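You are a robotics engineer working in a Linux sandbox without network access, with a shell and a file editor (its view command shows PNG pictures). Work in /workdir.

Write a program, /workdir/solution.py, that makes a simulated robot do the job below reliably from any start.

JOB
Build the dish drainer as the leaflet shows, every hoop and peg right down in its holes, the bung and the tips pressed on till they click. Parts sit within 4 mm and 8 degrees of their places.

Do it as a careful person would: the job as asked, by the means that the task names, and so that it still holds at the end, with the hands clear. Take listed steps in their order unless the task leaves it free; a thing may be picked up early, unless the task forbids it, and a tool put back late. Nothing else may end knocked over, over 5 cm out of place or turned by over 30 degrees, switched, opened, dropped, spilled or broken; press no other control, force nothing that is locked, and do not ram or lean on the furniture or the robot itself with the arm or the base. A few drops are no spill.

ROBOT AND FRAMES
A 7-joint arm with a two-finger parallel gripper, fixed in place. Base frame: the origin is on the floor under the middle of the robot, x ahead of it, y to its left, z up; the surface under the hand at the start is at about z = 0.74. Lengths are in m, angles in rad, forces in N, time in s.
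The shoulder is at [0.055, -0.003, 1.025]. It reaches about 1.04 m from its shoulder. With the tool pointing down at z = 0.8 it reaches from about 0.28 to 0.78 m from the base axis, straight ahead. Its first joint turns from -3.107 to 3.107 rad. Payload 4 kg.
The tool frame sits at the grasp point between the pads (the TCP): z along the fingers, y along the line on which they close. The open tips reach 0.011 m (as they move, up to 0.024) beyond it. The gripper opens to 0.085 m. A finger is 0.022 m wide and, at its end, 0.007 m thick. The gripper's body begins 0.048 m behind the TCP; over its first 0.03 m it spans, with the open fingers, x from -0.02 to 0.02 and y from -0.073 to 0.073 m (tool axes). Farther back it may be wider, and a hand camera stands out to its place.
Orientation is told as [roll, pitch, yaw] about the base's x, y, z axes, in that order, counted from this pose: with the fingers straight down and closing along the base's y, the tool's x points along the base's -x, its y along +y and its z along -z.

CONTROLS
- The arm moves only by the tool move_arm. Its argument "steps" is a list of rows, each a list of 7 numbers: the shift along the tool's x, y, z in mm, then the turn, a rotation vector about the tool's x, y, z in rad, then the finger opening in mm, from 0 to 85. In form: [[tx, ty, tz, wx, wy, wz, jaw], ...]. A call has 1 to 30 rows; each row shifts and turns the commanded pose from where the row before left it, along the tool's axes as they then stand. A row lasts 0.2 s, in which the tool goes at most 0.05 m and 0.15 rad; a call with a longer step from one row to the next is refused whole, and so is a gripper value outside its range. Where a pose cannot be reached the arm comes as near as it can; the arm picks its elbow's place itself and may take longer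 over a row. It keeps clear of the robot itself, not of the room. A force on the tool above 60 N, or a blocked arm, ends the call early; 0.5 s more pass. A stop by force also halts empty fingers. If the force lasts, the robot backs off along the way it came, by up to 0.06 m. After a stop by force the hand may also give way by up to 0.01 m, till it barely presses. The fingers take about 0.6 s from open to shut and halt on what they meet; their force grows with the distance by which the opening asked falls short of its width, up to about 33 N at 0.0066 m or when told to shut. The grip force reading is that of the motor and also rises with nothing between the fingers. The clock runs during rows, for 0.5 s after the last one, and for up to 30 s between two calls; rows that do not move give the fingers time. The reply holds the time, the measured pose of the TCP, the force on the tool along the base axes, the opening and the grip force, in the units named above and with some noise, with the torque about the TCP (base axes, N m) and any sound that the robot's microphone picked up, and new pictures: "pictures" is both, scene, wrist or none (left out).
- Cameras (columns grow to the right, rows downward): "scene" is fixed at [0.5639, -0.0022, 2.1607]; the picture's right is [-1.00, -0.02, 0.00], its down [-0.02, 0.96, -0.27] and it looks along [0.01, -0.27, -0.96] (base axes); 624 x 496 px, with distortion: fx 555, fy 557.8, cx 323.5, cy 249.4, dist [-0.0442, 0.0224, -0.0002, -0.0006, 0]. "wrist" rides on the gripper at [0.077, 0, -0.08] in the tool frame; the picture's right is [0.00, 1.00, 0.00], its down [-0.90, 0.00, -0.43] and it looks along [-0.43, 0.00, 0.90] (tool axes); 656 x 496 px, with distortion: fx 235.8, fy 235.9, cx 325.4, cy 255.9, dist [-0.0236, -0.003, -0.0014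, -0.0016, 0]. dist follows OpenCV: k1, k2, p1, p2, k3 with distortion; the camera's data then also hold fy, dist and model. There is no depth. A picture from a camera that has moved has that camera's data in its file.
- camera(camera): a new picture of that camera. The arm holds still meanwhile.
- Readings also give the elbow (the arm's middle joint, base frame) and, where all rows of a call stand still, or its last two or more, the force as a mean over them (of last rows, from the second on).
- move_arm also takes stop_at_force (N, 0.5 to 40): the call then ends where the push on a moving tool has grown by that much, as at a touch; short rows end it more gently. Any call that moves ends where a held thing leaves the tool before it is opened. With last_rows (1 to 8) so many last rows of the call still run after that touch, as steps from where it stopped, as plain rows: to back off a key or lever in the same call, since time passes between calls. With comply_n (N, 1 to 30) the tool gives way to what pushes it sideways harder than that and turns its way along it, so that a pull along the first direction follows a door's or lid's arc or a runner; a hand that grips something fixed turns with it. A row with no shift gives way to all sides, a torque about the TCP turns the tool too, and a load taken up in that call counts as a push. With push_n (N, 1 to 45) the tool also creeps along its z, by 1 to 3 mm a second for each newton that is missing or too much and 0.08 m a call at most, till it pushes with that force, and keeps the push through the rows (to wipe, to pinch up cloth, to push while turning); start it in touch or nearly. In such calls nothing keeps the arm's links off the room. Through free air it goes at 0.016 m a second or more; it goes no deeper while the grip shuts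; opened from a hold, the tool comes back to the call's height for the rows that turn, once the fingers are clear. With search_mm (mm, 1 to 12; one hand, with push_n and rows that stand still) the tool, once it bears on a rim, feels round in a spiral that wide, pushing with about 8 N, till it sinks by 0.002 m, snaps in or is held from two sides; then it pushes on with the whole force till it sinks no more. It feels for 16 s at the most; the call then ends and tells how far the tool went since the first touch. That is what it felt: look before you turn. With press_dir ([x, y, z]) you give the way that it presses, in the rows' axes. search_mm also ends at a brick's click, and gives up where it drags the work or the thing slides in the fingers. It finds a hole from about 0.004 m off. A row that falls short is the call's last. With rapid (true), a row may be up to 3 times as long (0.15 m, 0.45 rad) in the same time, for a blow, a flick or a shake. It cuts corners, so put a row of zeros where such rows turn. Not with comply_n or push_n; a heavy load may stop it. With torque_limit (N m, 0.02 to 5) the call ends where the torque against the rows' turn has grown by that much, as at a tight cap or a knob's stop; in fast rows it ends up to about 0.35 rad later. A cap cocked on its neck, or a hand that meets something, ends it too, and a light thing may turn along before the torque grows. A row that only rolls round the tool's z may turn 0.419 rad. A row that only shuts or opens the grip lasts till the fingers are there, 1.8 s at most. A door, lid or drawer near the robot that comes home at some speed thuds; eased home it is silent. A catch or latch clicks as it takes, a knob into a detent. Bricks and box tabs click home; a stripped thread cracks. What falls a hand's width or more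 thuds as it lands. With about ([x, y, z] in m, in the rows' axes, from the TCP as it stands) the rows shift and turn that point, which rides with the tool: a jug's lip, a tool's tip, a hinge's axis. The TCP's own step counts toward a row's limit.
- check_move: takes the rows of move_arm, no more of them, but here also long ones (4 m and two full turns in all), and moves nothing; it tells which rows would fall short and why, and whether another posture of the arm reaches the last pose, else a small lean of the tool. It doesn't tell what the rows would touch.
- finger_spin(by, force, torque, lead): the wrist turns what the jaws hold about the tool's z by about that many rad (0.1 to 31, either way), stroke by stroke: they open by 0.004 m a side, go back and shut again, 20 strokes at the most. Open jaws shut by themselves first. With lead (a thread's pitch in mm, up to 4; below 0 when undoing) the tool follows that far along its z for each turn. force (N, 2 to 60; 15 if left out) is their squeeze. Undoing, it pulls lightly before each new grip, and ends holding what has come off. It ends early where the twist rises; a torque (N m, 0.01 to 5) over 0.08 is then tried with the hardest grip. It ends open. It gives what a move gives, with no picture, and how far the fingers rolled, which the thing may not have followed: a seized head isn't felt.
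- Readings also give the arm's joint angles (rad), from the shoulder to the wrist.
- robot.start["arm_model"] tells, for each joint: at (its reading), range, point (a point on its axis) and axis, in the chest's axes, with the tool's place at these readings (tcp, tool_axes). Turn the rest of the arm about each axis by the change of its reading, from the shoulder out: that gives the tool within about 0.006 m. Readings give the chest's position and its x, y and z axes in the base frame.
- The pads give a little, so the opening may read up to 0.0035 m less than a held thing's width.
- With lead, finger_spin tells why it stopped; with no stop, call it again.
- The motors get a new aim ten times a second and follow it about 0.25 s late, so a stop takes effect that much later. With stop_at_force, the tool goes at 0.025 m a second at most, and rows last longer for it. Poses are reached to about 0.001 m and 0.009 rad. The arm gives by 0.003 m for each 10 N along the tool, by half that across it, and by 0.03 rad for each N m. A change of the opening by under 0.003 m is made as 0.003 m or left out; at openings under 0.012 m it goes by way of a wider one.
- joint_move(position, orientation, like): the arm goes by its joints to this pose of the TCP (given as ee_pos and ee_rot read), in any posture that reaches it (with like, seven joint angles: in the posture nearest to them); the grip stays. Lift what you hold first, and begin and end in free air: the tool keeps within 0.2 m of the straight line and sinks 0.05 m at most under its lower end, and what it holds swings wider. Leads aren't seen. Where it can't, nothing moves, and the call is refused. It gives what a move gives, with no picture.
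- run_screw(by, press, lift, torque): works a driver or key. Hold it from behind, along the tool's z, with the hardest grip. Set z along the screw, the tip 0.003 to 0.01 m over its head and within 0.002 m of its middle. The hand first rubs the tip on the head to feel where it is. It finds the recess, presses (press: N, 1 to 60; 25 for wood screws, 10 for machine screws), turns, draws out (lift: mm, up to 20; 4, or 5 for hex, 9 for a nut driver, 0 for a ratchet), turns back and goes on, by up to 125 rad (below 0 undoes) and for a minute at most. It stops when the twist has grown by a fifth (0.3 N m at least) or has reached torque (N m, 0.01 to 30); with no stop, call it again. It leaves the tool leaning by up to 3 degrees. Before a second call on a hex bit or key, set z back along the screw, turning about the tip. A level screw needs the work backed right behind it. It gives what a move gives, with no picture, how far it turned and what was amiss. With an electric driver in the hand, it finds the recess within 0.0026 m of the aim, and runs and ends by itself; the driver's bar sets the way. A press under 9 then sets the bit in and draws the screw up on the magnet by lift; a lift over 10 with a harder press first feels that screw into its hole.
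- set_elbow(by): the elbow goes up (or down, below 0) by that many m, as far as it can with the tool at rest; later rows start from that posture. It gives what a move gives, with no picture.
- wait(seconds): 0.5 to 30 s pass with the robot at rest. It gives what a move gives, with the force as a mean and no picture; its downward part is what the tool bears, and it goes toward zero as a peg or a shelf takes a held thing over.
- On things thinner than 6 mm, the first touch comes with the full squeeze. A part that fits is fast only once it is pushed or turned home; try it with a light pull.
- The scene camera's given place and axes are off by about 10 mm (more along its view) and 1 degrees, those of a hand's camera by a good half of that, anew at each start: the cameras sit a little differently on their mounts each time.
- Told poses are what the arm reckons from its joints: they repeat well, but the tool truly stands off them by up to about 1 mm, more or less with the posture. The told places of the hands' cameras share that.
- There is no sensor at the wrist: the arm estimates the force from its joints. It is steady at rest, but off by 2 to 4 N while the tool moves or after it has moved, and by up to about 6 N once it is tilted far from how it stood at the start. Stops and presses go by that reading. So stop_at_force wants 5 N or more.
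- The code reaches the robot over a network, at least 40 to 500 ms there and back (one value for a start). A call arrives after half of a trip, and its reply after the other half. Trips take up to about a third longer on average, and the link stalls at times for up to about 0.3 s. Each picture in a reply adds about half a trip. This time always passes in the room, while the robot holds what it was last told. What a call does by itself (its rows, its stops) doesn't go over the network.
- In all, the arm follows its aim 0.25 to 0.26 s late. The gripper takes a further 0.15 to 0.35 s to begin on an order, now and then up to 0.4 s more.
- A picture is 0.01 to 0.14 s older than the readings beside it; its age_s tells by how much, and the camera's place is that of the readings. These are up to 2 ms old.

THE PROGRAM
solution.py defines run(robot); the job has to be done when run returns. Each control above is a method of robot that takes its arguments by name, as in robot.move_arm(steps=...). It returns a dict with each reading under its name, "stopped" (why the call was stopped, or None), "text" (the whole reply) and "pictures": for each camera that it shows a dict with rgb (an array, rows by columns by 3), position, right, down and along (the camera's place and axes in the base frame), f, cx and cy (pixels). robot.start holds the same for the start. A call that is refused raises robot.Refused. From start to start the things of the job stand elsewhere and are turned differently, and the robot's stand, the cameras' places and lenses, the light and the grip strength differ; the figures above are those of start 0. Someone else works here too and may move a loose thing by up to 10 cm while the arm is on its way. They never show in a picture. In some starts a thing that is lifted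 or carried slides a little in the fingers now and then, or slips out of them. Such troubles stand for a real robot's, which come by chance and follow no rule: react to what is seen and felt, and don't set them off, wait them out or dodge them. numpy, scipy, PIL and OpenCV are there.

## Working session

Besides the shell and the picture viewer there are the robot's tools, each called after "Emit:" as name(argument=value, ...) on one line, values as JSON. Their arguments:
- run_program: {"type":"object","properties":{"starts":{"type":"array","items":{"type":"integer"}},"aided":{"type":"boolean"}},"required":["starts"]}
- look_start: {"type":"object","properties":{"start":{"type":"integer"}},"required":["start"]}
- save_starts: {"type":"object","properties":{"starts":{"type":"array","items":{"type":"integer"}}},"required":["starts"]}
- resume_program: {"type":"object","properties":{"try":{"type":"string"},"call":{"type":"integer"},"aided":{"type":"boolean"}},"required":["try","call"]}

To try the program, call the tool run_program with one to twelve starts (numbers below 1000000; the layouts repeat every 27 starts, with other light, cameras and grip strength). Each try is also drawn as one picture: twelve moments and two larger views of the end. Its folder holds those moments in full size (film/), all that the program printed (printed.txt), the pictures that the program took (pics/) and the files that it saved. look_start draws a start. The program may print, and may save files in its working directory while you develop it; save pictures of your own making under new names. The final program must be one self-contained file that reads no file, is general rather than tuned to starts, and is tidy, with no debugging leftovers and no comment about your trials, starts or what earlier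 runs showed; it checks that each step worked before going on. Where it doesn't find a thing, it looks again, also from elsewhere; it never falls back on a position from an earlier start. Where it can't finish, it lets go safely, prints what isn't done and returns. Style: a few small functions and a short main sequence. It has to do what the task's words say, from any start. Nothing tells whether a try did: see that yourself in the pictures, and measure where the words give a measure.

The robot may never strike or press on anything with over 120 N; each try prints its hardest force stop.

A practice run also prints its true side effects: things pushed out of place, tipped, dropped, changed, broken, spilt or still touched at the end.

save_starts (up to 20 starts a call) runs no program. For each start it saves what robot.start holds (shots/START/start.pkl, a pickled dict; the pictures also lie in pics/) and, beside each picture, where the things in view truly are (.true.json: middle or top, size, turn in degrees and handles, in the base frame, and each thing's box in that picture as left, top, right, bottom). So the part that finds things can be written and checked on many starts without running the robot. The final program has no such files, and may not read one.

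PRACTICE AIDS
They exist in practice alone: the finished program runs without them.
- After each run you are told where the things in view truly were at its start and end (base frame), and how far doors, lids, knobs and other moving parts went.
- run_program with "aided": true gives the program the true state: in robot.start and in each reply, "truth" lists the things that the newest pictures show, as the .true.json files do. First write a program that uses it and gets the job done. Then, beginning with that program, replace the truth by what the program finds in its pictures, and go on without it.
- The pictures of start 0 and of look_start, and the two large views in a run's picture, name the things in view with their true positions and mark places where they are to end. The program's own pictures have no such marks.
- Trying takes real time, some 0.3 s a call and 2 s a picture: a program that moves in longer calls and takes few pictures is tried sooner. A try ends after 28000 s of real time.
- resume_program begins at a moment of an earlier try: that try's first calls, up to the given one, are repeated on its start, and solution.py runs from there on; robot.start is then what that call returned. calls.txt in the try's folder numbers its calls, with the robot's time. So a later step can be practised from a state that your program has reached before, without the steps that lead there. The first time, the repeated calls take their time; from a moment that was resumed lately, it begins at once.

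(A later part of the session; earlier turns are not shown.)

```bash
cd /workdir; cat src/p5_hand.py src/p6_plan.py src/p7_bench.py
```

```text
# ---------------------------------------------------------------- the arm

SHOULDER = np.array([55, -3, 1025])
UPPER_ARM, FOREARM, WRIST = 421, 314, 310
NEAREST, FARTHEST = 285, 716


def wrist_offset(tool):
    return tool[:3, 3] - WRIST * tool[:3, 2] - SHOULDER


def wrist_joints(tool, roll=2.6):
    """The last two joint angles with the elbow up, or None out of comfortable reach."""
    offset = wrist_offset(tool)
    distance, out = norm(offset), norm(offset[:2])
    if not NEAREST <= distance <= FARTHEST or out < 150:
        return None
    dip = np.arccos((distance ** 2 + FOREARM ** 2 - UPPER_ARM ** 2) / (2 * distance * FOREARM))
    slope = np.arctan2(offset[2], out) - dip
    forearm, under = np.array([(*offset[:2] / out * np.cos(angle), np.sin(angle))
                               for angle in (slope, slope - np.pi / 2)]) @ tool[:3, :3]
    bend, twist = np.arccos(np.clip(forearm[2], -1, 1)), np.arctan2(-forearm[1], forearm[0])
    return (bend, twist) if 0.25 < bend < 1.95 and abs(twist) < roll and under[2] > -0.3 * np.sin(bend) else None


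def within_reach(tool):
    """The pose, moved level towards or away from the shoulder as far as the arm needs."""
    offset = wrist_offset(tool)
    low, high = np.sqrt(np.maximum(np.array([NEAREST + 2, FARTHEST - 2]) ** 2 - offset[2] ** 2, 160 ** 2))
    out = norm(offset[:2])
    return shift(*offset[:2] * (np.clip(out, low, high) / out - 1)) @ tool


def heading_and_tilt(tool):
    """Splits an attitude into a turn about the upright and a tilt (a level rotation vector)."""
    axis = np.cross((0, 0, -1), tool[:3, 2])
    tilt = axis / max(norm(axis), 1e-9) * rad(lean(tool @ TOOL_DOWN))
    return rotvec(pose(rotvec=-tilt) @ tool @ TOOL_DOWN)[2], tilt


def glide(start, goal, step=30, long_way=False):
    """Poses in a straight line from start to goal, each within one row of the last."""
    (h0, t0), (h1, t1) = heading_and_tilt(start), heading_and_tilt(goal)
    spin = (h1 - h0 + np.pi) % (2 * np.pi) - np.pi
    spin -= long_way * np.sign(spin) * 2 * np.pi
    line = goal[:3, 3] - start[:3, 3]
    count = int(max(norm(line) / step, (abs(spin) + norm(t1 - t0)) / 0.13)) + 1
    return [pose(start[:3, 3] + s * line, t0 + s * (t1 - t0)) @ pose(rotvec=(0, 0, h0 + s * spin)) @ TOOL_DOWN
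            for s in np.arange(1, count + 1) / count]


class Hand:
    """The arm and gripper. `aim` follows the commanded pose, `pose` is the measured one."""

    def __init__(self, robot):
        self.robot, self.jaw, self.mount, self.white, self.clicked = robot, 85, np.eye(4), 180, False
        self.read(robot.start)
        self.aim, self.view = self.pose, View(robot.start['pictures']['wrist'], self.pose)

    def read(self, reply):
        self.reply, self.width = reply, reply['gripper_width'] * 1000
        self.clicked |= 'snap' in reply.get('heard', '')
        attitude = Rotation.from_euler('xyz', reply['ee_rot']).as_rotvec()
        self.pose = pose(np.multiply(reply['ee_pos'], 1000), attitude) @ TOOL_DOWN

    def call(self, control, **arguments):
        try:
            self.read(getattr(self.robot, control)(**arguments))
        except self.robot.Refused as refusal:
            raise Trouble(refusal) from None

    def follow(self, poses, jaws=None, **options):
        """Goes through the poses; returns why the arm stopped early, or None."""
        jaws = jaws or [self.jaw] * len(poses)
        self.jaw = jaws[-1]
        for first in range(0, len(poses), 30):
            chain = [self.aim] + poses[first:first + 30]
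            steps = [inv(a) @ b for a, b in zip(chain, chain[1:])]
            rows = [[*map(float, step[:3, 3]), *map(float, rotvec(step)), float(jaw)]
                    for step, jaw in zip(steps, jaws[first:])]
            self.call('move_arm', steps=rows, **options)
            self.track(chain[-1])
            if self.reply['stopped']:
                return self.reply['stopped']
        return None

    def track(self, asked):
        """Estimates the commanded pose, round which the arm hunts a little."""
        miss = inv(asked) @ self.pose
        gain = 1 if norm(miss[:3, 3]) > 1.3 else 0.2
        self.aim = asked @ pose(miss[:3, 3] * gain, rotvec(miss) * gain)

    def move(self, goal, step=30, **options):
        return self.follow(glide(self.aim, goal, step), **options)

    def press(self, force, inward=0):
        """Pushes down with that force, then eases off; returns the pose at full force.

        A slant `inward` makes up for the arm's outward give.
        """
        out = (self.pose[:3, 3] - SHOULDER) * (1, 1, 0)
        down = (-(inward * out / norm(out) + (0, 0, 1)) @ self.aim[:3, :3]).tolist()
        self.follow([self.aim] * 10, push_n=force, press_dir=down)
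        deepest = self.pose
        self.follow([self.aim] * 7, push_n=3, press_dir=down)
        return deepest

    def open_to(self, opening):
        self.jaw = min(opening, 85)
        self.follow([self.aim])

    def look(self):
        self.call('wait', seconds=0.5)
        picture = self.robot.camera(camera='wrist')['pictures']['wrist']
        self.view = View(picture, self.pose, self.width, self.mount, self.white)
        return self.view

    def unwind(self):
        """Rolls the last joint to the middle of its range."""
        roll = self.reply['joint angles'][6]
        self.follow([self.aim @ pose(rotvec=(0, 0, angle)) for angle in between(0, roll, 0.13)])

    def raise_elbow(self):
        if abs(self.reply['joint angles'][2]) > 0.6:
            self.call('set_elbow', by=0.15)
            self.track(self.aim)


# ---------------------------------------------------------------- planning

def top_edges(low, high):
    ring = [(low[0], low[1]), (high[0], low[1]), (high[0], high[1]), (low[0], high[1]), (low[0], low[1])]
    return np.vstack([between((*a, high[2]), (*b, high[2]), 4) for a, b in zip(ring, ring[1:])])


EDGES = np.vstack([top_edges(*box) for box in FIXTURES[2:-1]] + [apply(LEAFLET[0], block(*LEAFLET[1][0], 14))])
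STAND_OFF, MARGIN, UNFIT = 32, 12, -999
ASIDES = [(0, 0)] + [(far * np.cos(a), far * np.sin(a)) for far in (35, 70, 110) for a in rad(range(0, 360, 45))]


def crossings(start, goal, plain):
    """Ways between two poses in free air, turning either way round; if `plain`, through an upright pose."""
    x, y, z = (start[:3, 3] + goal[:3, 3]) / 2
    stops = [start] + [pose((x, y, z), (0, 0, np.arctan2(-y, -x))) @ TOOL_DOWN] * plain + [goal]
    legs = [[glide(a, b, long_way=long_way) for long_way in (False, True)] for a, b in zip(stops, stops[1:])]
    return [[start] + [within_reach(step) for leg in way for step in leg] + [goal] for way in itertools.product(*legs)]


class Room:
    """Everything that the hand and the part `moved` have to keep clear of."""

    def __init__(self, tray, parts, moved=None):
        self.to_tray = inv(tray)
        others = [part.points() for part in parts if part is not moved and part.pose is not None]
        points = np.vstack([apply(tray, EDGES)] + others)
        points = points[np.unique(np.round(points / 2), axis=0, return_index=True)[1]]
        self.points = np.vstack([points.T, np.ones(len(points))])
        self.solids = FIXTURES.copy()
        if any(part.kind is CUP and part.pose is None for part in parts):
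            self.solids[0, 1, 2] = BOARD + CUP.points[:, 2].max()

    def gap(self, frame, boxes):
        """The clearance of boxes given in `frame`."""
        least = min(box_gap(self.solids, apply(self.to_tray @ frame, corners(boxes))), 15)
        if least < 0:
            return least
        local = inv(frame)[:3] @ self.points
        near = ((local > boxes[:, 0].min(0)[:, None] - 15) & (local < boxes[:, 1].max(0)[:, None] + 15)).all(0)
        return min(least, box_gap(boxes, local[:, near].T))

    def access(self, tool, opening, lift):
        """The hand's clearance at a pose, backing off from it and lifting from it."""
        way = [tool @ shift(z=1), tool @ shift(z=-12), tool @ shift(z=-STAND_OFF), shift(z=lift) @ tool]
        if any(wrist_joints(step) is None for step in way):
            return UNFIT
        boxes, least = hand_boxes(opening), 15
        for step in way:
            least = min(least, self.gap(step, boxes))
            if least < 0:
                break
        return least

    def route(self, start, goal, openings, held=None):
        """The lowest clear way: the poses up (after a step aside, if need be), and those across and down.

        The jaws change from the first opening to the second on top. `held` is a part's kind and its pose in the tool.
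        """
        first, second = map(hand_boxes, openings)
        both = np.vstack([first, second])

        def gap(tools, boxes):
            for tool in tools:
                yield min(self.gap(tool, boxes), self.gap(tool @ held[1], held[0].boxes) if held else 15)

        def clear(tools, boxes, end=None):
            need = min([MARGIN, *gap([end] if end is not None else [], boxes)]) - 1
            return all(found >= need for found in gap(tools, boxes))

        outs = (shift(*aside) @ start for aside in ASIDES)
        outs = (out for out in outs if clear(glide(start, out, 8), first, start))
        for out, plain in ((out, plain) for out in outs for plain in (False, True)):
            for height in np.arange(min(start[2, 3], goal[2, 3]), 1120, 15):
                up, over = (within_reach(shift(z=max(0, height - end[2, 3])) @ end) for end in (out, goal))
                for across in crossings(up, over, plain):
                    if (all(wrist_joints(step, 2.8) for step in across) and clear(across, both)
                            and clear(glide(out, up, 12), first, start) and clear(glide(over, goal, 12), second, goal)):
                        pause = [over] * 3 * (abs(openings[0] - openings[1]) > 3)
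                        return glide(start, out, 10) + glide(out, up), across + pause + glide(over, goal)
        raise Trouble('there is no clear way')


def strain(tool):
    """How awkward a pose is for the arm."""
    stretch = max(0, norm(wrist_offset(tool)) - 685)
    return (180 - lean(tool)) / 25 + abs(wrist_joints(tool)[1]) / 3 + stretch / 25


class Station:
    """A place where a part rests. `onward` scores the way from there to its seat."""

    def __init__(self, room, kind, placed):
        self.room, self.kind, self.onward, self.rated = room, kind, 0, {}
        self.likes = [placed @ spin for spin in kind.spins]
        self.slope = 0.33 if lying(placed) and kind.paint is not chrome else 1  # of the line on which the jaws close

    def rate(self, grip):
        """How well a grip suits: (score, the part's pose, the opening round it)."""
        if grip not in self.rated:
            tools = [(like, like @ grip.tool) for like in self.likes]
            ways = [(strain(tool), like, tool) for like, tool in tools
                    if tool[2, 2] < -0.53 and abs(tool[2, 1]) < self.slope and wrist_joints(tool)]
            best = (UNFIT, None, None)
            for (effort, like, tool), slack in itertools.product(sorted(ways, key=lambda way: way[0]), (14, 8)):
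                opening = min(grip.width + slack, 85)
                if best[0] < 3 + slack / 10 - effort:
                    gap = self.room.access(tool, opening, max(45, self.kind.entry + 12))
                    score = min(gap, 1 + gap / 2, 3) + slack / 10 - effort
                    if gap > 0.3 and score > best[0] and self.room.gap(tool, hand_boxes(grip.width)) > 0:
                        best = (score, like, opening)
            self.rated[grip] = best
        return self.rated[grip]

    def best_carry(self, goals):
        """The best way from here to one of the goals: (score, grip, goal)."""
        best = (UNFIT / 2, None, None)
        for grip in self.kind.grips:
            if 8.8 - grip.cost + max(goal.onward for goal in goals) <= best[0]:
                continue
            goal = max(goals, key=lambda goal: goal.rate(grip)[0] + goal.onward)
            score = goal.rate(grip)[0] + goal.onward - grip.cost
            if score + 4.4 > best[0] and score + self.rate(grip)[0] > best[0]:
                best = (score + self.rate(grip)[0], grip, goal)
        return best


# ---------------------------------------------------------------- looking round

SURVEYS = [[(300, -130), (30, -160), (270, 50), (470, -110)], [(-250, -160), (-300, 40), (0, 20), (470, 100)]]


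class Bench:
    """The hand, the tray and the parts as they were last seen."""

    def __init__(self, robot):
        self.hand, self.tray, self.slide, self.parts = Hand(robot), None, np.eye(4), leaflet_steps()

    def room(self, moved=None):
        return Room(self.tray, self.parts, moved)

    def solids(self, sought=None):
        """What can hide the part `sought`. Other kinds of its colour are taken larger, lest they pass for it."""
        solids = [(self.tray, FIXTURES[2:])]
        if sought is None or sought.rack is None:
            solids.append((self.tray @ LEAFLET[0], LEAFLET[1]))
        for part in self.parts:
            if part is not sought and part.pose is not None:
                alike = sought and sought.kind is not part.kind and sought.kind.paint is part.kind.paint
                solids.append((part.pose, part.kind.boxes + (np.array([[-7], [7]]) if alike else 0)))
        return solids

    def seat_of(self, part):
        """Where the part belongs: upright, under the mouth of its base as that was last seen."""
        if part.base is None:
            return self.slide @ self.tray @ part.seat
        mouth = part.base.pose @ part.seat @ shift(z=part.kind.entry)
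        return pose(mouth[:3, 3] - (0, 0, part.kind.entry), (0, 0, np.arctan2(mouth[1, 0], mouth[0, 0])))

    def travel(self, goal, part=None, held=None, opening=None):
        """Takes the hand, and the part that it holds at the pose `held`, to the goal by a clear way."""
        hand = self.hand
        hand.raise_elbow()
        width, jaw = (hand.width, hand.jaw) if opening is None else (opening, opening)
        rise, rest = self.room(part).route(hand.aim, goal, (hand.width, width), part and (part.kind, held))
        stopped = hand.follow(rise + rest, [hand.jaw] * len(rise) + [jaw] * len(rest))
        if stopped or norm(hand.pose[:3, 3] - goal[:3, 3]) > 5:
            raise Trouble(stopped or 'the arm fell short')

    def viewpoints(self, points, count, distances, sought=None, pitches=(-20, 0, 20)):
        """Clear poses of the hand that show the points from well separated sides."""
        room, solids, camera = self.room(), self.solids(sought), copy.copy(self.hand.view)
        camera.opening = 85
        eye, target, options, chosen = inv(camera.tool) @ camera.pose, points.mean(0), [], []
        for heading, pitch, distance in itertools.product(range(0, 360, 30), pitches, distances):
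            attitude = turn(z=heading) @ TOOL_DOWN @ turn(y=pitch)
            tool = within_reach(shift(*target - apply(attitude @ eye, (0, 0, distance))) @ attitude)
            if wrist_joints(tool) and room.gap(tool, hand_boxes(85)) > MARGIN:
                shown = 1 - hidden(camera.seen_from(tool), points, solids).mean()
                ray = target - apply(tool, eye[:3, 3])
                options.append((3 * shown - norm(ray) / 250 - strain(tool) / 4, ray / norm(ray), tool))
        if not options:
            raise Trouble('there is no place to look from')
        for _ in range(count):
            chosen.append(max(options, key=lambda option: option[0] + min(
                [1.5 * norm(option[1] - other[1]) for other in chosen], default=0)))
        tools = sorted((tool for _, _, tool in chosen), key=lambda tool: wrist_joints(tool)[1])
        return tools if self.hand.reply['joint angles'][6] < 0 else tools[::-1]

    def look_from(self, tools):
        """Pictures from those of the poses that the hand gets to."""
        views = []
        for tool in tools:
            with contextlib.suppress(Trouble):
                self.travel(tool, opening=85)
                views.append(self.hand.look())
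        return views or [self.hand.look()]

    def look_closely(self, part):
        size = 2 * part.kind.middle[2]
        return self.look_from(self.viewpoints(part.points()[::7], 3, (115 + size, 150 + size, 200 + size), part))

    def glimpses(self):
        """The first pictures, then more from a sweep high over the table."""
        hand = self.hand
        yield hand.view
        yield View(hand.robot.start['pictures']['scene'])
        for azimuth in (-45, -70, -20, 10, 40):
            hand.move(turn(z=azimuth) @ shift(460, 0, 1040) @ turn(z=180) @ TOOL_DOWN)
            yield hand.look()

    def find_tray(self):
        """Measures the tray's pose, and on it the camera's mount and its white."""
        self.hand.unwind()
        for view in self.glimpses():
            self.tray = spot_tray(view)
            if self.tray is None:
                continue
            self.place_racked()
            views = self.look_from(self.viewpoints(hole_points(self.tray), 7, (210, 260), pitches=(-25, -5, 15)))
            found = adjust(views, self.tray)
            if found:
                self.hand.mount, self.tray = found
                plain = apply(self.tray, block((-150, -60, 0), (40, 0, 0), 10))[None]
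                self.hand.white *= np.median([sample(view.rgb, view.project(plain))[0] for view in views], (0, 1))
                self.place_racked()
                return
        raise Trouble('the tray is not to be seen')

    def place_racked(self):
        for part in self.parts:
            if part.rack is not None:
                part.pose = self.tray @ part.rack

    def patch(self, x, y):
        return apply(self.tray, block((x - 70, y - 60, 0), (x + 70, y + 60, 0), 20))

    def survey(self):
        """Finds out roughly where the loose parts are."""
        loose = [part for part in self.parts if part.rack is None and not part.done]
        views = []
        for targets in SURVEYS:
            for x, y in targets:
                views += self.look_from(self.viewpoints(self.patch(x, y), 1, (280,), pitches=(-20, -10)))
            for part in loose:
                part.pose = None
            for part in sorted(loose, key=lambda part: -part.kind.middle[2]):
                self.spot(part, views, 0.25)
            if all(part.pose is not None for part in loose):
                return

    def spot(self, part, views, least, near=None):
        """Takes the likeliest match in the views for the part's pose, if `least` of its outline is found."""
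        solids = self.solids(part)
        taken = [other.pose[:3, 3] for other in self.parts
                 if other is not part and other.kind is part.kind and other.pose is not None]
        places = [place for place in likely_places(part.kind, views, self.tray, solids)
                  if all(norm((place - other)[:2]) > 17 for other in taken)]
        if near is not None:
            places.sort(key=lambda place: norm(place - near))
        best = least
        for place in places[:3]:
            placed, support = identify(part.kind, place, views, self.tray, solids)
            if support > best:
                part.pose, best = placed, support
            if best > 0.55:
                break
        return best > least

    def spot_in_hole(self, part, views):
        """Takes the part to stand loose in its hole, if it was last seen near that and the views agree."""
        loose = shift(z=part.kind.snap) @ self.seat_of(part)
        if norm((loose - part.pose)[:3, 3]) > 40:
            return False
        placed, support = fit_resting(part.kind, loose, views, self.solids(part), (8, 6, 4, 2.5, 2, 2))
        part.pose = placed if support > 0.55 else part.pose
        return support > 0.55

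    def locate(self, part):
        """Measures a loose part's pose from close by, searching anew if it is not where it was."""
        for _ in range(3):
            if part.pose is not None:
                views = self.look_closely(part)
                if self.spot_in_hole(part, views) or self.spot(part, views, 0.45, apply(part.pose, part.kind.middle)):
                    return
            self.survey()
        raise Trouble('it is not to be seen')

    def match(self, part, guesses, views, least):
        """Takes the guess that fits the views best for the part's pose, if `least` of its outline is found."""
        fits = [fit_free(part.kind, guess, views, self.tray, self.solids(part)) for guess in guesses]
        placed, support = max(fits, key=lambda found: found[1])
        log('match', part.kind.name, [v.n for v in views], desc(placed), np.round([found[1] for found in fits], 2).tolist())
        part.pose = placed if support > least else part.pose
        return support > least

    def recover(self, part):
        """Finds a part that has left the hand, however it has come to rest."""
        kind, likely = part.kind, [part.pose, self.seat_of(part)]
        known = [apply(other.pose, piece) for other in self.parts if other is not part and other.pose is not None
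                 for piece in other.kind.pieces]
        known += [apply(self.tray, corners(np.maximum(rim, (-999, -999, -4))[None])) for rim in FIXTURES[3:7]]
        upended = shift(*kind.middle) @ turn(x=180) @ shift(*-kind.middle)
        last = [(inv(self.tray) @ place)[:2, 3] for place in [self.hand.pose] + likely]
        for x, y in last + SURVEYS[0] + SURVEYS[1]:
            views = self.look_from(self.viewpoints(self.patch(x, y), 6, (230, 280), part))
            if (self.match(part, likely + stray_poses(kind, views, self.tray @ shift(x, y), known), views, 0.35)
                    and self.match(part, [part.pose, part.pose @ upended], self.look_closely(part), 0.4)):
                return
        raise Trouble('it is not to be seen')
```

```bash
cd /workdir; cat src/p3_camera.py src/p4_fit.py; cat src/dev_base.py src/dev_run.py tmp/odd.sh
```

```text
# ---------------------------------------------------------------- pictures

class View:
    """A picture with its camera; `mount` corrects the camera's told pose and `white` its colours."""

    def __init__(self, picture, tool=None, opening=85, mount=np.eye(4), white=180):
        self.rgb = (picture['rgb'] / white).astype(np.float32)
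        self.told = shift(*np.multiply(picture['position'], 1000) if tool is None else apply(tool, CAMERA_PLACE))
        self.told[:3, :3] = np.transpose([picture['right'], picture['down'], picture['along']])
        self.focal = np.array([picture['f'], picture.get('fy', picture['f'])])
        self.centre = np.array([picture['cx'], picture['cy']])
        self.dist = np.array(picture.get('dist', np.zeros(5)), float)
        self.tool, self.opening = tool, opening
        self.mount(mount)

    def mount(self, correction):
        self.pose = self.told @ correction
        self.inverse = inv(self.pose)

    def seen_from(self, tool):
        """The same camera with the hand at another pose."""
        other = copy.copy(self)
        other.told, other.tool = tool @ inv(self.tool) @ self.pose, tool
        other.mount(np.eye(4))
        return other

    def project(self, points):
        local = apply(self.inverse, points)
        depth = np.maximum(local[..., 2], 1)
        x, y = np.clip(local[..., 0] / depth, -2, 2), np.clip(local[..., 1] / depth, -2, 2)
        k1, k2, p1, p2, k3 = self.dist
        r = x * x + y * y
        bulge = 1 + np.polyval([k3, k2, k1, 0], np.minimum(r, 3.5))
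        bent = (x * bulge + 2 * p1 * x * y + p2 * (r + 2 * x * x), y * bulge + p1 * (r + 2 * y * y) + 2 * p2 * x * y)
        return np.stack(bent, -1) * self.focal + self.centre

    def on_level(self, pixels, height):
        """Where the rays through the pixels meet a level plane."""
        unit = ((np.asarray(pixels, float) - self.centre) / self.focal).reshape(-1, 1, 2)
        flat = cv2.undistortPoints(unit, np.eye(3), self.dist).reshape(-1, 2)
        rays = np.c_[flat, np.ones(len(flat))] @ self.pose[:3, :3].T
        return self.pose[:3, 3] + rays * (height - self.pose[2, 3]) / np.minimum(rays[:, 2:], -1e-3)


def sample(image, pixels):
    pixels = np.asarray(pixels, np.float32)
    return cv2.remap(image, pixels[..., 0], pixels[..., 1], cv2.INTER_LINEAR)


def hole_points(tray):
    return apply(tray, HOLES * (1, 1, 0))


def match_holes(view):
    """The numbers and the pixels of the holes that are known by their pattern; none if too few are."""
    grey = cv2.GaussianBlur(view.rgb.mean(2), (0, 0), 0.7)
    ground = cv2.morphologyEx(grey, cv2.MORPH_CLOSE, np.ones((13, 13), np.uint8))
    _, _, stats, centres = cv2.connectedComponentsWithStats((grey < 0.82 * ground).astype(np.uint8))
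    small = (stats[:, 4] >= 3) & (stats[:, 2:4].max(1) < 22) & (stats[:, 4] > 0.45 * stats[:, 2] * stats[:, 3])
    numbers, pixels = np.zeros(0, int), np.zeros((0, 2))
    if not small.any():
        return numbers, pixels
    spots, model = view.on_level(centres[small], TRAY_HEIGHT)[:, :2] @ (1, 1j), HOLES[:, :2] @ (1, 1j)
    for a, b in ((3, 8), (9, 14), (4, 13), (7, 18), (10, 17), (1, 16)):
        scales = (spots - spots[:, None]) / (model[b] - model[a])
        for i, j in np.argwhere(np.abs(np.abs(scales) - 1) < 0.15):
            misses = np.abs(spots[i] + (model[:, None] - model[a]) * scales[i, j] - spots)
            hits = np.flatnonzero(misses.min(1) < 4)
            if len(hits) > max(len(numbers), 13):
                numbers, pixels = hits, centres[small][misses[hits].argmin(1)]
    return numbers, pixels


def spot_tray(view):
    """The tray's rough pose, or None."""
    numbers, pixels = match_holes(view)
    if not len(numbers):
        return None
    spots, model = view.on_level(pixels, TRAY_HEIGHT)[:, :2] @ (1, 1j), HOLES[numbers, :2] @ (1, 1j)
    spin = np.angle(np.vdot(model - model.mean(), spots - spots.mean()))
    origin = spots.mean() - model.mean() * np.exp(1j * spin)
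    return pose((origin.real, origin.imag, TRAY_HEIGHT), (0, 0, spin))


def hole_centre(view, guess, diameter):
    """The middle of an empty hole near `guess`, or None where it is not in plain view."""
    grid = np.stack([*np.meshgrid(*[np.linspace(-1.2, 1.2, 61)] * 2), np.zeros((61, 61))], -1)
    radius, basis = norm(grid, axis=-1), grid + (0, 0, 1)
    for limit in (1.0, 0.85, 0.7, 0.7):
        patch = sample(view.rgb, view.project(guess + grid * diameter)).mean(2) + 0.01
        ring = (radius > limit) & (radius < limit + 0.2)
        shade = patch / np.maximum(basis @ np.linalg.lstsq(basis[ring], patch[ring], rcond=None)[0], 0.01)
        weight = np.clip((0.96 - shade) / 0.1, 0, 1) * (radius < limit)
        if weight.sum() < 150:
            return None
        guess = guess + diameter * np.tensordot(weight, grid, 2) / weight.sum()
    size = 2 * np.sqrt(weight.sum() / np.pi) * 0.04
    return guess if shade[ring].std() < 0.04 and 0.85 < size < 1.15 else None


def seen_holes(view, tray):
    """The numbers and the measured places of the holes in view."""
    found = [(i, hole_centre(view, point, HOLES[i, 2])) for i, point in enumerate(hole_points(tray))]
    found = [(i, point) for i, point in found if point is not None]
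    return [i for i, _ in found], np.array([point for _, point in found]).reshape(-1, 3)


def adjust(views, tray):
    """The camera's mount and the tray's pose that fit the holes seen from several sides, or None."""
    def unpack(x):
        """The unknowns: the mount, the tray and, for each view, how far the arm stood off its reading."""
        mount = pose(x[:3], x[3:6] / 200)
        for view, error in zip(views, x[10:].reshape(-1, 3)):
            view.mount(mount @ shift(*error))
        return mount, tray @ pose(x[6:9], (0, 0, x[9] / 200))

    def errors(x):
        holes = hole_points(unpack(x)[1])
        misses = [view.project(holes[numbers]) - pixels for view, numbers, pixels in sightings]
        return np.r_[np.concatenate(misses).ravel(), x[:10] / 40, x[8] / 2, x[10:] / 2]

    x, sightings = np.zeros(10 + 3 * len(views)), [(view, *match_holes(view)) for view in views]
    for _ in range(4):
        x = least_squares(errors, x, loss='soft_l1', f_scale=0.5).x
        found = [(view, *seen_holes(view, unpack(x)[1])) for view in views]
        sightings = [(view, numbers, view.project(points)) for view, numbers, points in found]
    counts = np.bincount([number for _, numbers, _ in sightings for number in numbers], minlength=len(HOLES))
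    return unpack(x) if (counts >= 2).sum() >= 17 and np.median(np.abs(errors(x))) < 0.6 else None

# ---------------------------------------------------------------- finding parts in pictures

def hidden(view, points, solids):
    """Which points lie outside the picture or behind the hand or a solid; a solid is (frame, boxes)."""
    pixels = view.project(points)
    unseen = ((pixels < 4) | (pixels > np.array(view.rgb.shape[1::-1]) - 5)).any(1)
    for frame, boxes in solids + [(view.tool, hand_boxes(view.opening)[:11])]:
        eye, ends = apply(inv(frame), view.pose[:3, 3]), apply(inv(frame), points)
        rays = ends - eye + 1e-9
        low, high = (boxes[:, 0, None] - eye) / rays, (boxes[:, 1, None] - eye) / rays
        enter, leave = np.minimum(low, high).max(-1), np.maximum(low, high).min(-1)
        unseen |= ((enter < leave) & (leave > 0) & (enter < 1 - 2 / norm(rays, axis=1))).any(0)
    return unseen


def outline(view, kind, placed, solids):
    """Visible points on a part's outline (in its own frame) and their outward normals in the picture."""
    points, normals, hulls = [], [], []
    for piece in kind.pieces:
        pixels = view.project(apply(placed, piece))
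        ring = cv2.convexHull(pixels.astype(np.float32), returnPoints=False)[:, 0]
        ring = np.r_[ring, ring[0]]
        sides = np.diff(pixels[ring], axis=0)
        lengths = norm(sides, axis=1) + 1e-9
        run, outward = np.r_[0, np.cumsum(lengths)], sides[:, ::-1] * (1, -1) / lengths[:, None]
        marks = np.arange(0.01, run[-1], max(2, run[-1] / 120))
        points.append(np.transpose([np.interp(marks, run, axis) for axis in piece[ring].T]))
        normals.append(outward[np.searchsorted(run, marks) - 1])
        hulls.append((outward, (outward * pixels[ring[:-1]]).sum(1)))
    points, normals = np.vstack(points), np.vstack(normals)
    beyond = view.project(apply(placed, points)) + normals
    covered = np.any([(beyond @ outward.T < offsets).all(1) for outward, offsets in hulls], axis=0)
    keep = ~covered & ~hidden(view, apply(placed, points), solids)
    return points[keep], normals[keep]


def nearest_edges(view, pixels, normals, kind, reach):
    """For each pixel, how far out along its normal the part's edge lies, and how clear it is (0 to 1)."""
    steps = np.arange(-reach - 2.5, reach + 2.51, 0.5)
    colours = sample(view.rgb, pixels[:, None] + steps[:, None] * normals[:, None])
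    change = (colours[:, 3:-6] - colours[:, 6:-3]) / (colours.mean((1, 2))[:, None, None] + 0.1)
    if kind.contrast:
        painted = kind.paint(*colours.transpose(2, 0, 1))
        contrast = np.maximum(change @ kind.contrast, 0) * np.clip(2 * (painted[:, :-9] - painted[:, 9:]), 0, 1)
    else:
        contrast = norm(change, axis=-1) / 1.7
    steps = steps[:-9] + 2.25
    peak = (contrast * np.exp(-0.5 * (steps / reach) ** 2))[:, 1:-1].argmax(1) + 1
    before, top, after = (contrast[np.arange(len(peak)), peak + k] for k in (-1, 0, 1))
    nudge = np.clip(0.5 * (after - before) / np.maximum(2 * top - before - after, 1e-6), -1, 1)
    return steps[peak] + nudge * 0.5, np.clip(top / 0.08 - 0.3, 0, 1)


def fit(kind, prior, pivot, spread, views, solids, reaches=(6, 4, 2.5, 2), carried=False):
    """Fits a part's outline to the edges in the views. Returns its pose and the share of the outline found.

    The part may leave `prior` by about `spread` (three mm, three degrees) along the axes of `pivot`.
    If it is `carried`, these poses are in the tool's frame. A seventh unknown is how far blur swells the outline.
    """
    def placed(x, view=None):
        own = pivot @ pose(x[:3], rad(x[3:6])) @ inv(pivot) @ prior
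        return view.tool @ own if carried and view else own

    x, spread, support = np.zeros(7), np.array([*spread, 0.4]), 0
    for reach in reaches:
        normal, pull, found, total = np.diag(1 / spread ** 2), -x / spread ** 2, 0, 0
        for view in views:
            points, normals = outline(view, kind, placed(x, view), solids)
            if len(points) < 6:
                continue
            pixels = view.project(apply(placed(x, view), points))
            offsets, clear = nearest_edges(view, pixels + x[6] * normals, normals, kind, reach)
            moved = [view.project(apply(placed(x + 0.1 * axis, view), points)) for axis in np.eye(6, 7)]
            slopes = np.vstack([((np.array(moved) - pixels) * normals).sum(-1) / 0.1, np.ones(len(points))])
            weights = clear / (1 + (3 * offsets / reach) ** 2) * min(1, 25 / len(points)) / 0.4 ** 2
            normal, pull = normal + slopes * weights @ slopes.T, pull + slopes * weights @ offsets
            found, total = found + (clear * np.exp(-0.5 * (offsets / 0.8) ** 2)).sum(), total + len(points)
        x, support = x + np.linalg.solve(normal, pull), found / max(total, 25)
    return placed(x), support


def ground(tray, points):
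    """The height of the table, the board or the tray under the points."""
    flat = apply(inv(tray), points)[..., None, :2]
    over = ((flat > FIXTURES[:3, 0, :2]) & (flat < FIXTURES[:3, 1, :2])).all(-1)
    return tray[2, 3] + np.where(over, FIXTURES[:3, 1, 2], TABLE).max(-1)


def fit_resting(kind, prior, views, solids, reaches=(6, 4, 2.5, 2), freedom=8):
    """Fits a part that rests on something: it may shift and spin, and rock a little."""
    pivot = pose(apply(prior, kind.middle), (0, 0, np.arctan2(-prior[0, 1], prior[1, 1])))
    rock = lean(prior) / 20 if lying(prior) else 1
    return fit(kind, prior, pivot, (freedom, freedom, 1.5, 1, rock, 2 * freedom), views, solids, reaches)


def mouth_seen(placed, views):
    """1 if a tip's dark hole shows where this pose has it, -1 if it does not, 0 if no view faces it."""
    rings = apply(placed, [lathe((radius, 0), (radius, 0)) for radius in (2, 7)])
    votes = []
    for view in views:
        ray = placed[:3, 3] - view.pose[:3, 3]
        if ray @ placed[:3, 2] > 0.5 * norm(ray):
            hole, rim = np.median(sample(view.rgb, view.project(rings))[..., 1], axis=1)
            votes.append(np.clip((0.85 - hole / (rim + 0.01)) / 0.12, -1, 1))
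    return np.mean(votes or [0])


def identify(kind, point, views, tray, solids):
    """How a part lies near `point`: the best of all its resting poses, and the share of its outline found."""
    def merit(guess):
        lowest = apply(guess[0], kind.points)[:, 2].min()
        return guess[1] - abs(lowest - floor) / 25 + (0.2 * mouth_seen(guess[0], views) if kind is TIP else 0)

    floor, guesses, reach = ground(tray, point), [], max(12, kind.middle[2] / 2)
    for rest in kind.rests:
        for spin in kind.headings(rest, 30):
            guess = shift(*point[:2], floor) @ turn(z=spin) @ rest
            guesses.append(fit_resting(kind, guess, views, solids, np.geomspace(reach, 3, int(reach / 3)), 15))
    guesses.sort(key=merit, reverse=True)
    return max((fit_resting(kind, guess, views, solids, (3, 2, 2, 2)) for guess, _ in guesses[:5]), key=merit)


def likely_places(kind, views, tray, solids):
    """Where the views agree on a patch of the part's colour and size, the likeliest first."""
    grid = apply(tray, np.stack(np.meshgrid(np.arange(-500, 580, 4), np.arange(-248, 260, 4), 0), -1)[:, :, 0])
    grid[..., 2] = ground(tray, grid) + kind.middle[2]
    painted = np.array([kind.paint(*sample(view.rgb, view.project(grid)).transpose(2, 0, 1)) for view in views])
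    likely = (painted > 0.3).sum(0) >= min(2, len(views))
    shown = np.array([~hidden(view, grid[likely], solids) for view in views])
    score = np.zeros(likely.shape, np.float32)
    score[likely] = (painted[:, likely] * shown).sum(0) / (shown.sum(0) + 0.3)
    radius = np.ptp(kind.points, axis=0).min() / 2 / 4
    score = cv2.GaussianBlur(score ** 2, (0, 0), 0.7 * radius)
    peaks = np.argwhere((score > 0.12) & (score == cv2.dilate(score, np.ones((int(3 * radius),) * 2))))
    return [grid[tuple(peak)] for peak in sorted(peaks, key=lambda peak: -score[tuple(peak)])]


def stray_paint(view, kind, known):
    """A picture that is 1 where it looks like the kind, -1 where not, and 0 on the known convex things."""
    marks = kind.paint(*cv2.GaussianBlur(view.rgb, (0, 0), 0.8).transpose(2, 0, 1))
    marks = 2 * cv2.GaussianBlur(marks.astype(np.float32), (0, 0), 1) - 1
    for points in known + [apply(view.tool, corners(box[None])) for box in hand_boxes(view.opening)[:10]]:
        hull = cv2.convexHull(view.project(points).astype(np.int32))
        cv2.polylines(cv2.fillConvexPoly(marks, hull, 0), [hull], True, 0, 5)
    return marks


def stray_poses(kind, views, frame, known):
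    """The likeliest poses, at any attitude, of a part near the origin of `frame`: random guesses, improved by steps."""
    def merits(turns, places):
        points = (turns @ bones.T).transpose(0, 2, 1) + places[:, None]
        return ndimage.map_coordinates(blurred, (points - grid[0, 0, 0]).T / 3, order=1).mean(0)

    grid = 3 * np.moveaxis(np.indices((120, 110, 55)), 0, -1) - (180, 165, 33)
    cells = apply(frame, grid).reshape(120, -1, 3)
    field = np.mean([sample(stray_paint(view, kind, known), view.project(cells)) for view in views], 0)
    field = field.clip(1e-4, 1).reshape(grid.shape[:3]).astype(float)
    bones = (kind.points[::11] if kind.contrast else kind.points.reshape(-1, 20, 3).mean(1)[::2]) - kind.middle
    rng, count = np.random.default_rng(0), 60000
    turns = Rotation.from_quat(rng.normal(size=(count, 4))).as_matrix()
    places = rng.choice(grid.reshape(-1, 3), count, p=field.ravel() ** 2 / (field ** 2).sum())
    places = places - np.einsum('nij,nj->ni', turns, rng.choice(bones, count))
    for blur, count in ((3, 2000), (2, 600), (1, 200), (0.6, 60)):
        blurred = ndimage.gaussian_filter(field, blur)
        best = np.argsort(-merits(turns, places))[:count]
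        turns, places = turns[best], places[best]
        for _ in range(60):
            turned = Rotation.from_rotvec(rng.normal(0, blur / 30, (count, 3))).as_matrix() @ turns
            moved = places + rng.normal(0, 1.2 * blur, (count, 3))
            better = merits(turned, moved) > merits(turns, places)
            turns[better], places[better] = turned[better], moved[better]
    poses = []
    for i in np.argsort(-merits(turns, places)):
        placed = frame @ pose(places[i], rotvec(turns[i])) @ shift(*-kind.middle)
        if all(norm((placed - other)[:3, 3]) > 10 or placed[:3, 2] @ other[:3, 2] < 0.97 for other in poses):
            poses.append(placed)
    return poses[:6]


def fit_free(kind, prior, views, tray, solids):
    """Fits a part that may rest at any attitude; a lying one is kept from sinking into the ground."""
    placed, support = fit(kind, prior, shift(*apply(prior, kind.middle)), [4] * 6, views, solids, (6, 4, 3, 2, 2))
    points = apply(placed, kind.points)
    sunk = ground(tray, points) - points[:, 2]
    possible = points[:, 2].min() > tray[2, 3] + TABLE - 6
    return shift(z=sunk[sunk < 3].max(initial=0) * lying(placed)) @ placed, support * possible
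import pickle, time
np.set_printoptions(precision=1, suppress=True, linewidth=200)
LOG = open('log.txt', 'w')
STATE = {'n': 0, 'calls': 0, 'bench': None}
def log(*a):
    print(f"[{STATE['calls']}]", *a, file=LOG, flush=True)
def desc(T, tray=None):
    if T is None: return 'None'
    tray = STATE['bench'].tray if tray is None else tray
    L = inv(tray) @ T if tray is not None else T
    return f"{np.round(L[:3,3],1)} lean {lean(L):.1f} dir {np.degrees(np.arctan2(L[1,2],L[0,2])):.0f} spin {np.degrees(np.arctan2(-L[0,1],L[1,1])):.1f}"
class Spy:
    def __init__(s, r): s.r = r; s.start = r.start; s.Refused = r.Refused
    def __getattr__(s, name):
        f = getattr(s.r, name)
        def call(**kw):
            out = f(**kw); STATE['calls'] += 1; STATE['last'] = out
            if name == 'camera': STATE['truth'] = out.get('truth')
            if name not in ('camera', 'wait') or 'heard' in out:
                known = ('time_s','ee_pos','ee_rot','ft_force','wrist_torque','gripper_width','grip_force','joint angles','elbow','chest ','joints allow','mean force')
                lines = [l for l in out['text'].split('\n') if not l.startswith(known)]
                b = STATE['bench']; p = np.multiply(out['ee_pos'], 1000)
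                if b is not None and b.tray is not None: p = apply(inv(b.tray), p)
                log('  ', name, len(kw.get('steps', [])), {k: v for k, v in kw.items() if k not in ('steps', 'press_dir')} or '', 't', out['time_s'], p, 'F', out['ft_force'], 'w', round(out['gripper_width']*1000, 1), 'j', np.round(out['joint angles'], 1), lines or '')
            return out
        return call
_look = Hand.look
def look(self):
    v = _look(self); STATE['n'] += 1; v.n = STATE['n']; b = STATE['bench']
    d = dict(v.__dict__); d['rgb'] = np.round(v.rgb * self.white).astype(np.uint8); d['white'] = self.white; d['mountc'] = self.mount
    d['tray'] = b.tray; d['parts'] = [(p.kind.name, p.pose, p.done) for p in b.parts]; d['truth'] = STATE['last'].get('truth')
    d['rgb'] = cv2.imencode('.png', d['rgb'])[1]
    pickle.dump(d, open(f"v{v.n:03d}.pkl", 'wb')); log('   look', v.n)
    return v
Hand.look = look
_identify = identify
def identify(kind, point, views, tray, solids):
    t = time.time(); out = _identify(kind, point, views, tray, solids)
    log('identify', kind.name, apply(inv(tray), point), [v.n for v in views], '->', desc(out[0]), round(out[1], 2), f'{time.time()-t:.1f}s'); return out
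_init = Bench.__init__
def init(self, robot):
    STATE['bench'] = self; _init(self, Spy(robot))
Bench.__init__ = init
def dump(name='state'):
    b = STATE['bench']
    pickle.dump(dict(tray=b.tray, slide=b.slide, mount=b.hand.mount, white=b.hand.white, parts=[(p.pose, p.done) for p in b.parts], calls=STATE['calls']), open(name + '.pkl', 'wb'))

_fit = fit
DEPTH = [0]
def fit(kind, prior, pivot, spread, views, solids, reaches=(6, 4, 2.5, 2), carried=False):
    out = _fit(kind, prior, pivot, spread, views, solids, reaches, carried)
    if not DEPTH[0] and spread[4] != 1.5:
        d = inv(pivot) @ out[0] @ inv(prior) @ pivot
        log('fit', kind.name, 'carried' if carried else desc(out[0]), [v.n for v in views], 'moved', d[:3, 3], np.degrees(rotvec(d)), 'support', round(out[1], 2))
        pickle.dump(dict(kind=kind.name, prior=prior, pivot=pivot, spread=spread, carried=carried, out=out, views=[v.n for v in views]), open(f"f{views[-1].n:03d}_{kind.name.replace(' ', '')}{'_c%d%d' % (spread[0], spread[4]) if carried else ''}.pkl", 'wb'))
    return out
_identify2 = identify
def identify(*a):
    DEPTH[0] += 1
    try: return _identify2(*a)
    finally: DEPTH[0] -= 1
_plan = plan
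def plan(bench, part):
    t = time.time(); out = _plan(bench, part)
    if out is None: log('PLAN none', f'{time.time()-t:.1f}s'); return None
    g = out[0]
    a, b = out[1].rate(g), out[2].rate(g)
    log('PLAN', part.kind.name, ('seat' if out[3] else 'stage') + f"{lean(a[1] @ g.tool @ TOOL_DOWN):.0f}/{lean(b[1] @ g.tool @ TOOL_DOWN):.0f}", 'w', g.width, 'opening', a[2], 'spot', np.array(g.spot), 'pick', desc(a[1] @ g.tool @ TOOL_DOWN), '| put', desc(b[1] @ g.tool @ TOOL_DOWN), f'{time.time()-t:.1f}s')
    return out
def logtruth(name=None):
    b = STATE['bench']; tr = b.hand.view.__dict__.get('truth')
    for t in STATE.get('truth') or []:
        if name is None or name in t['name']: log('   truth', t['name'], apply(inv(b.tray), np.multiply(t['centre'], 1000)), 'yaw', t.get('yaw'), 'tilt', t.get('tilt'), t.get('foot_top_z'))
import traceback, glob
RESUME = None
STOP = 99
exec(open('/workdir/src/dev_cfg.txt').read())
_assemble = assemble
def assemble(b, p):
    i = b.parts.index(p)
    if p.done: return
    if i >= STOP: raise Trouble('dev stop')
    dump(f's{i:02d}'); log('=== PART', i, p.kind.name)
    try: _assemble(b, p)
    except Exception as e:
        log('TROUBLE', e, traceback.format_exc()); b.hand.look(); dump(); raise
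    logtruth(p.kind.name.split()[-1]); dump()
_find_tray, _survey = Bench.find_tray, Bench.survey
def find_tray(b):
    if not STATE.get('resumed'):
        _find_tray(b); log('tray', desc(b.tray, np.eye(4)), 'mount', b.hand.mount[:3,3], np.degrees(rotvec(b.hand.mount)), b.hand.white); return
    st = pickle.load(open(glob.glob(f'/workdir/runs/{RESUME[0]:03d}_start{RESUME[2]}')[0] + f'/s{RESUME[1]:02d}.pkl', 'rb'))
    b.tray, b.hand.mount, b.hand.white, b.hand.jaw = st['tray'], st['mount'], st['white'], round(b.hand.width)
    b.slide = st.get('slide', b.slide)
    b.hand.view.mount(st['mount'])
    STATE['calls'] = st['calls'] + 1
    for p, (T, d) in zip(b.parts, st['parts']): p.pose, p.done = T, d
    STATE['skip'] = True
def survey(b):
    if not STATE.pop('skip', False): log('SURVEY'); _survey(b)
Bench.find_tray, Bench.survey = find_tray, survey
_run = run
def run(robot):
    if RESUME and robot.start['time_s'] > 0:
        STATE['resumed'] = True
        robot.start['pictures'] = robot.camera(camera='wrist')['pictures']
    try: _run(robot)
    except Exception as e:
        log('CRASH', traceback.format_exc()); print('CRASH', repr(e))
#!/bin/bash
# only the unusual parts of runs
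r=$1; shift
for d in /workdir/runs/$(printf %03d $r)_start*; do s=${d##*start}; echo "-- $r.$s $(tail -1 $d/printed.txt)"; bash /workdir/tmp/ev.sh $r.$s | grep -E 'MISHAP|TROUBLE|CRASH|SURVEY|SEARCH|!!|thud|<.*<|P\[.*P\[|=[^=]* 0\.[0-4][0-9]' | cut -c1-${W:-420}; done
```

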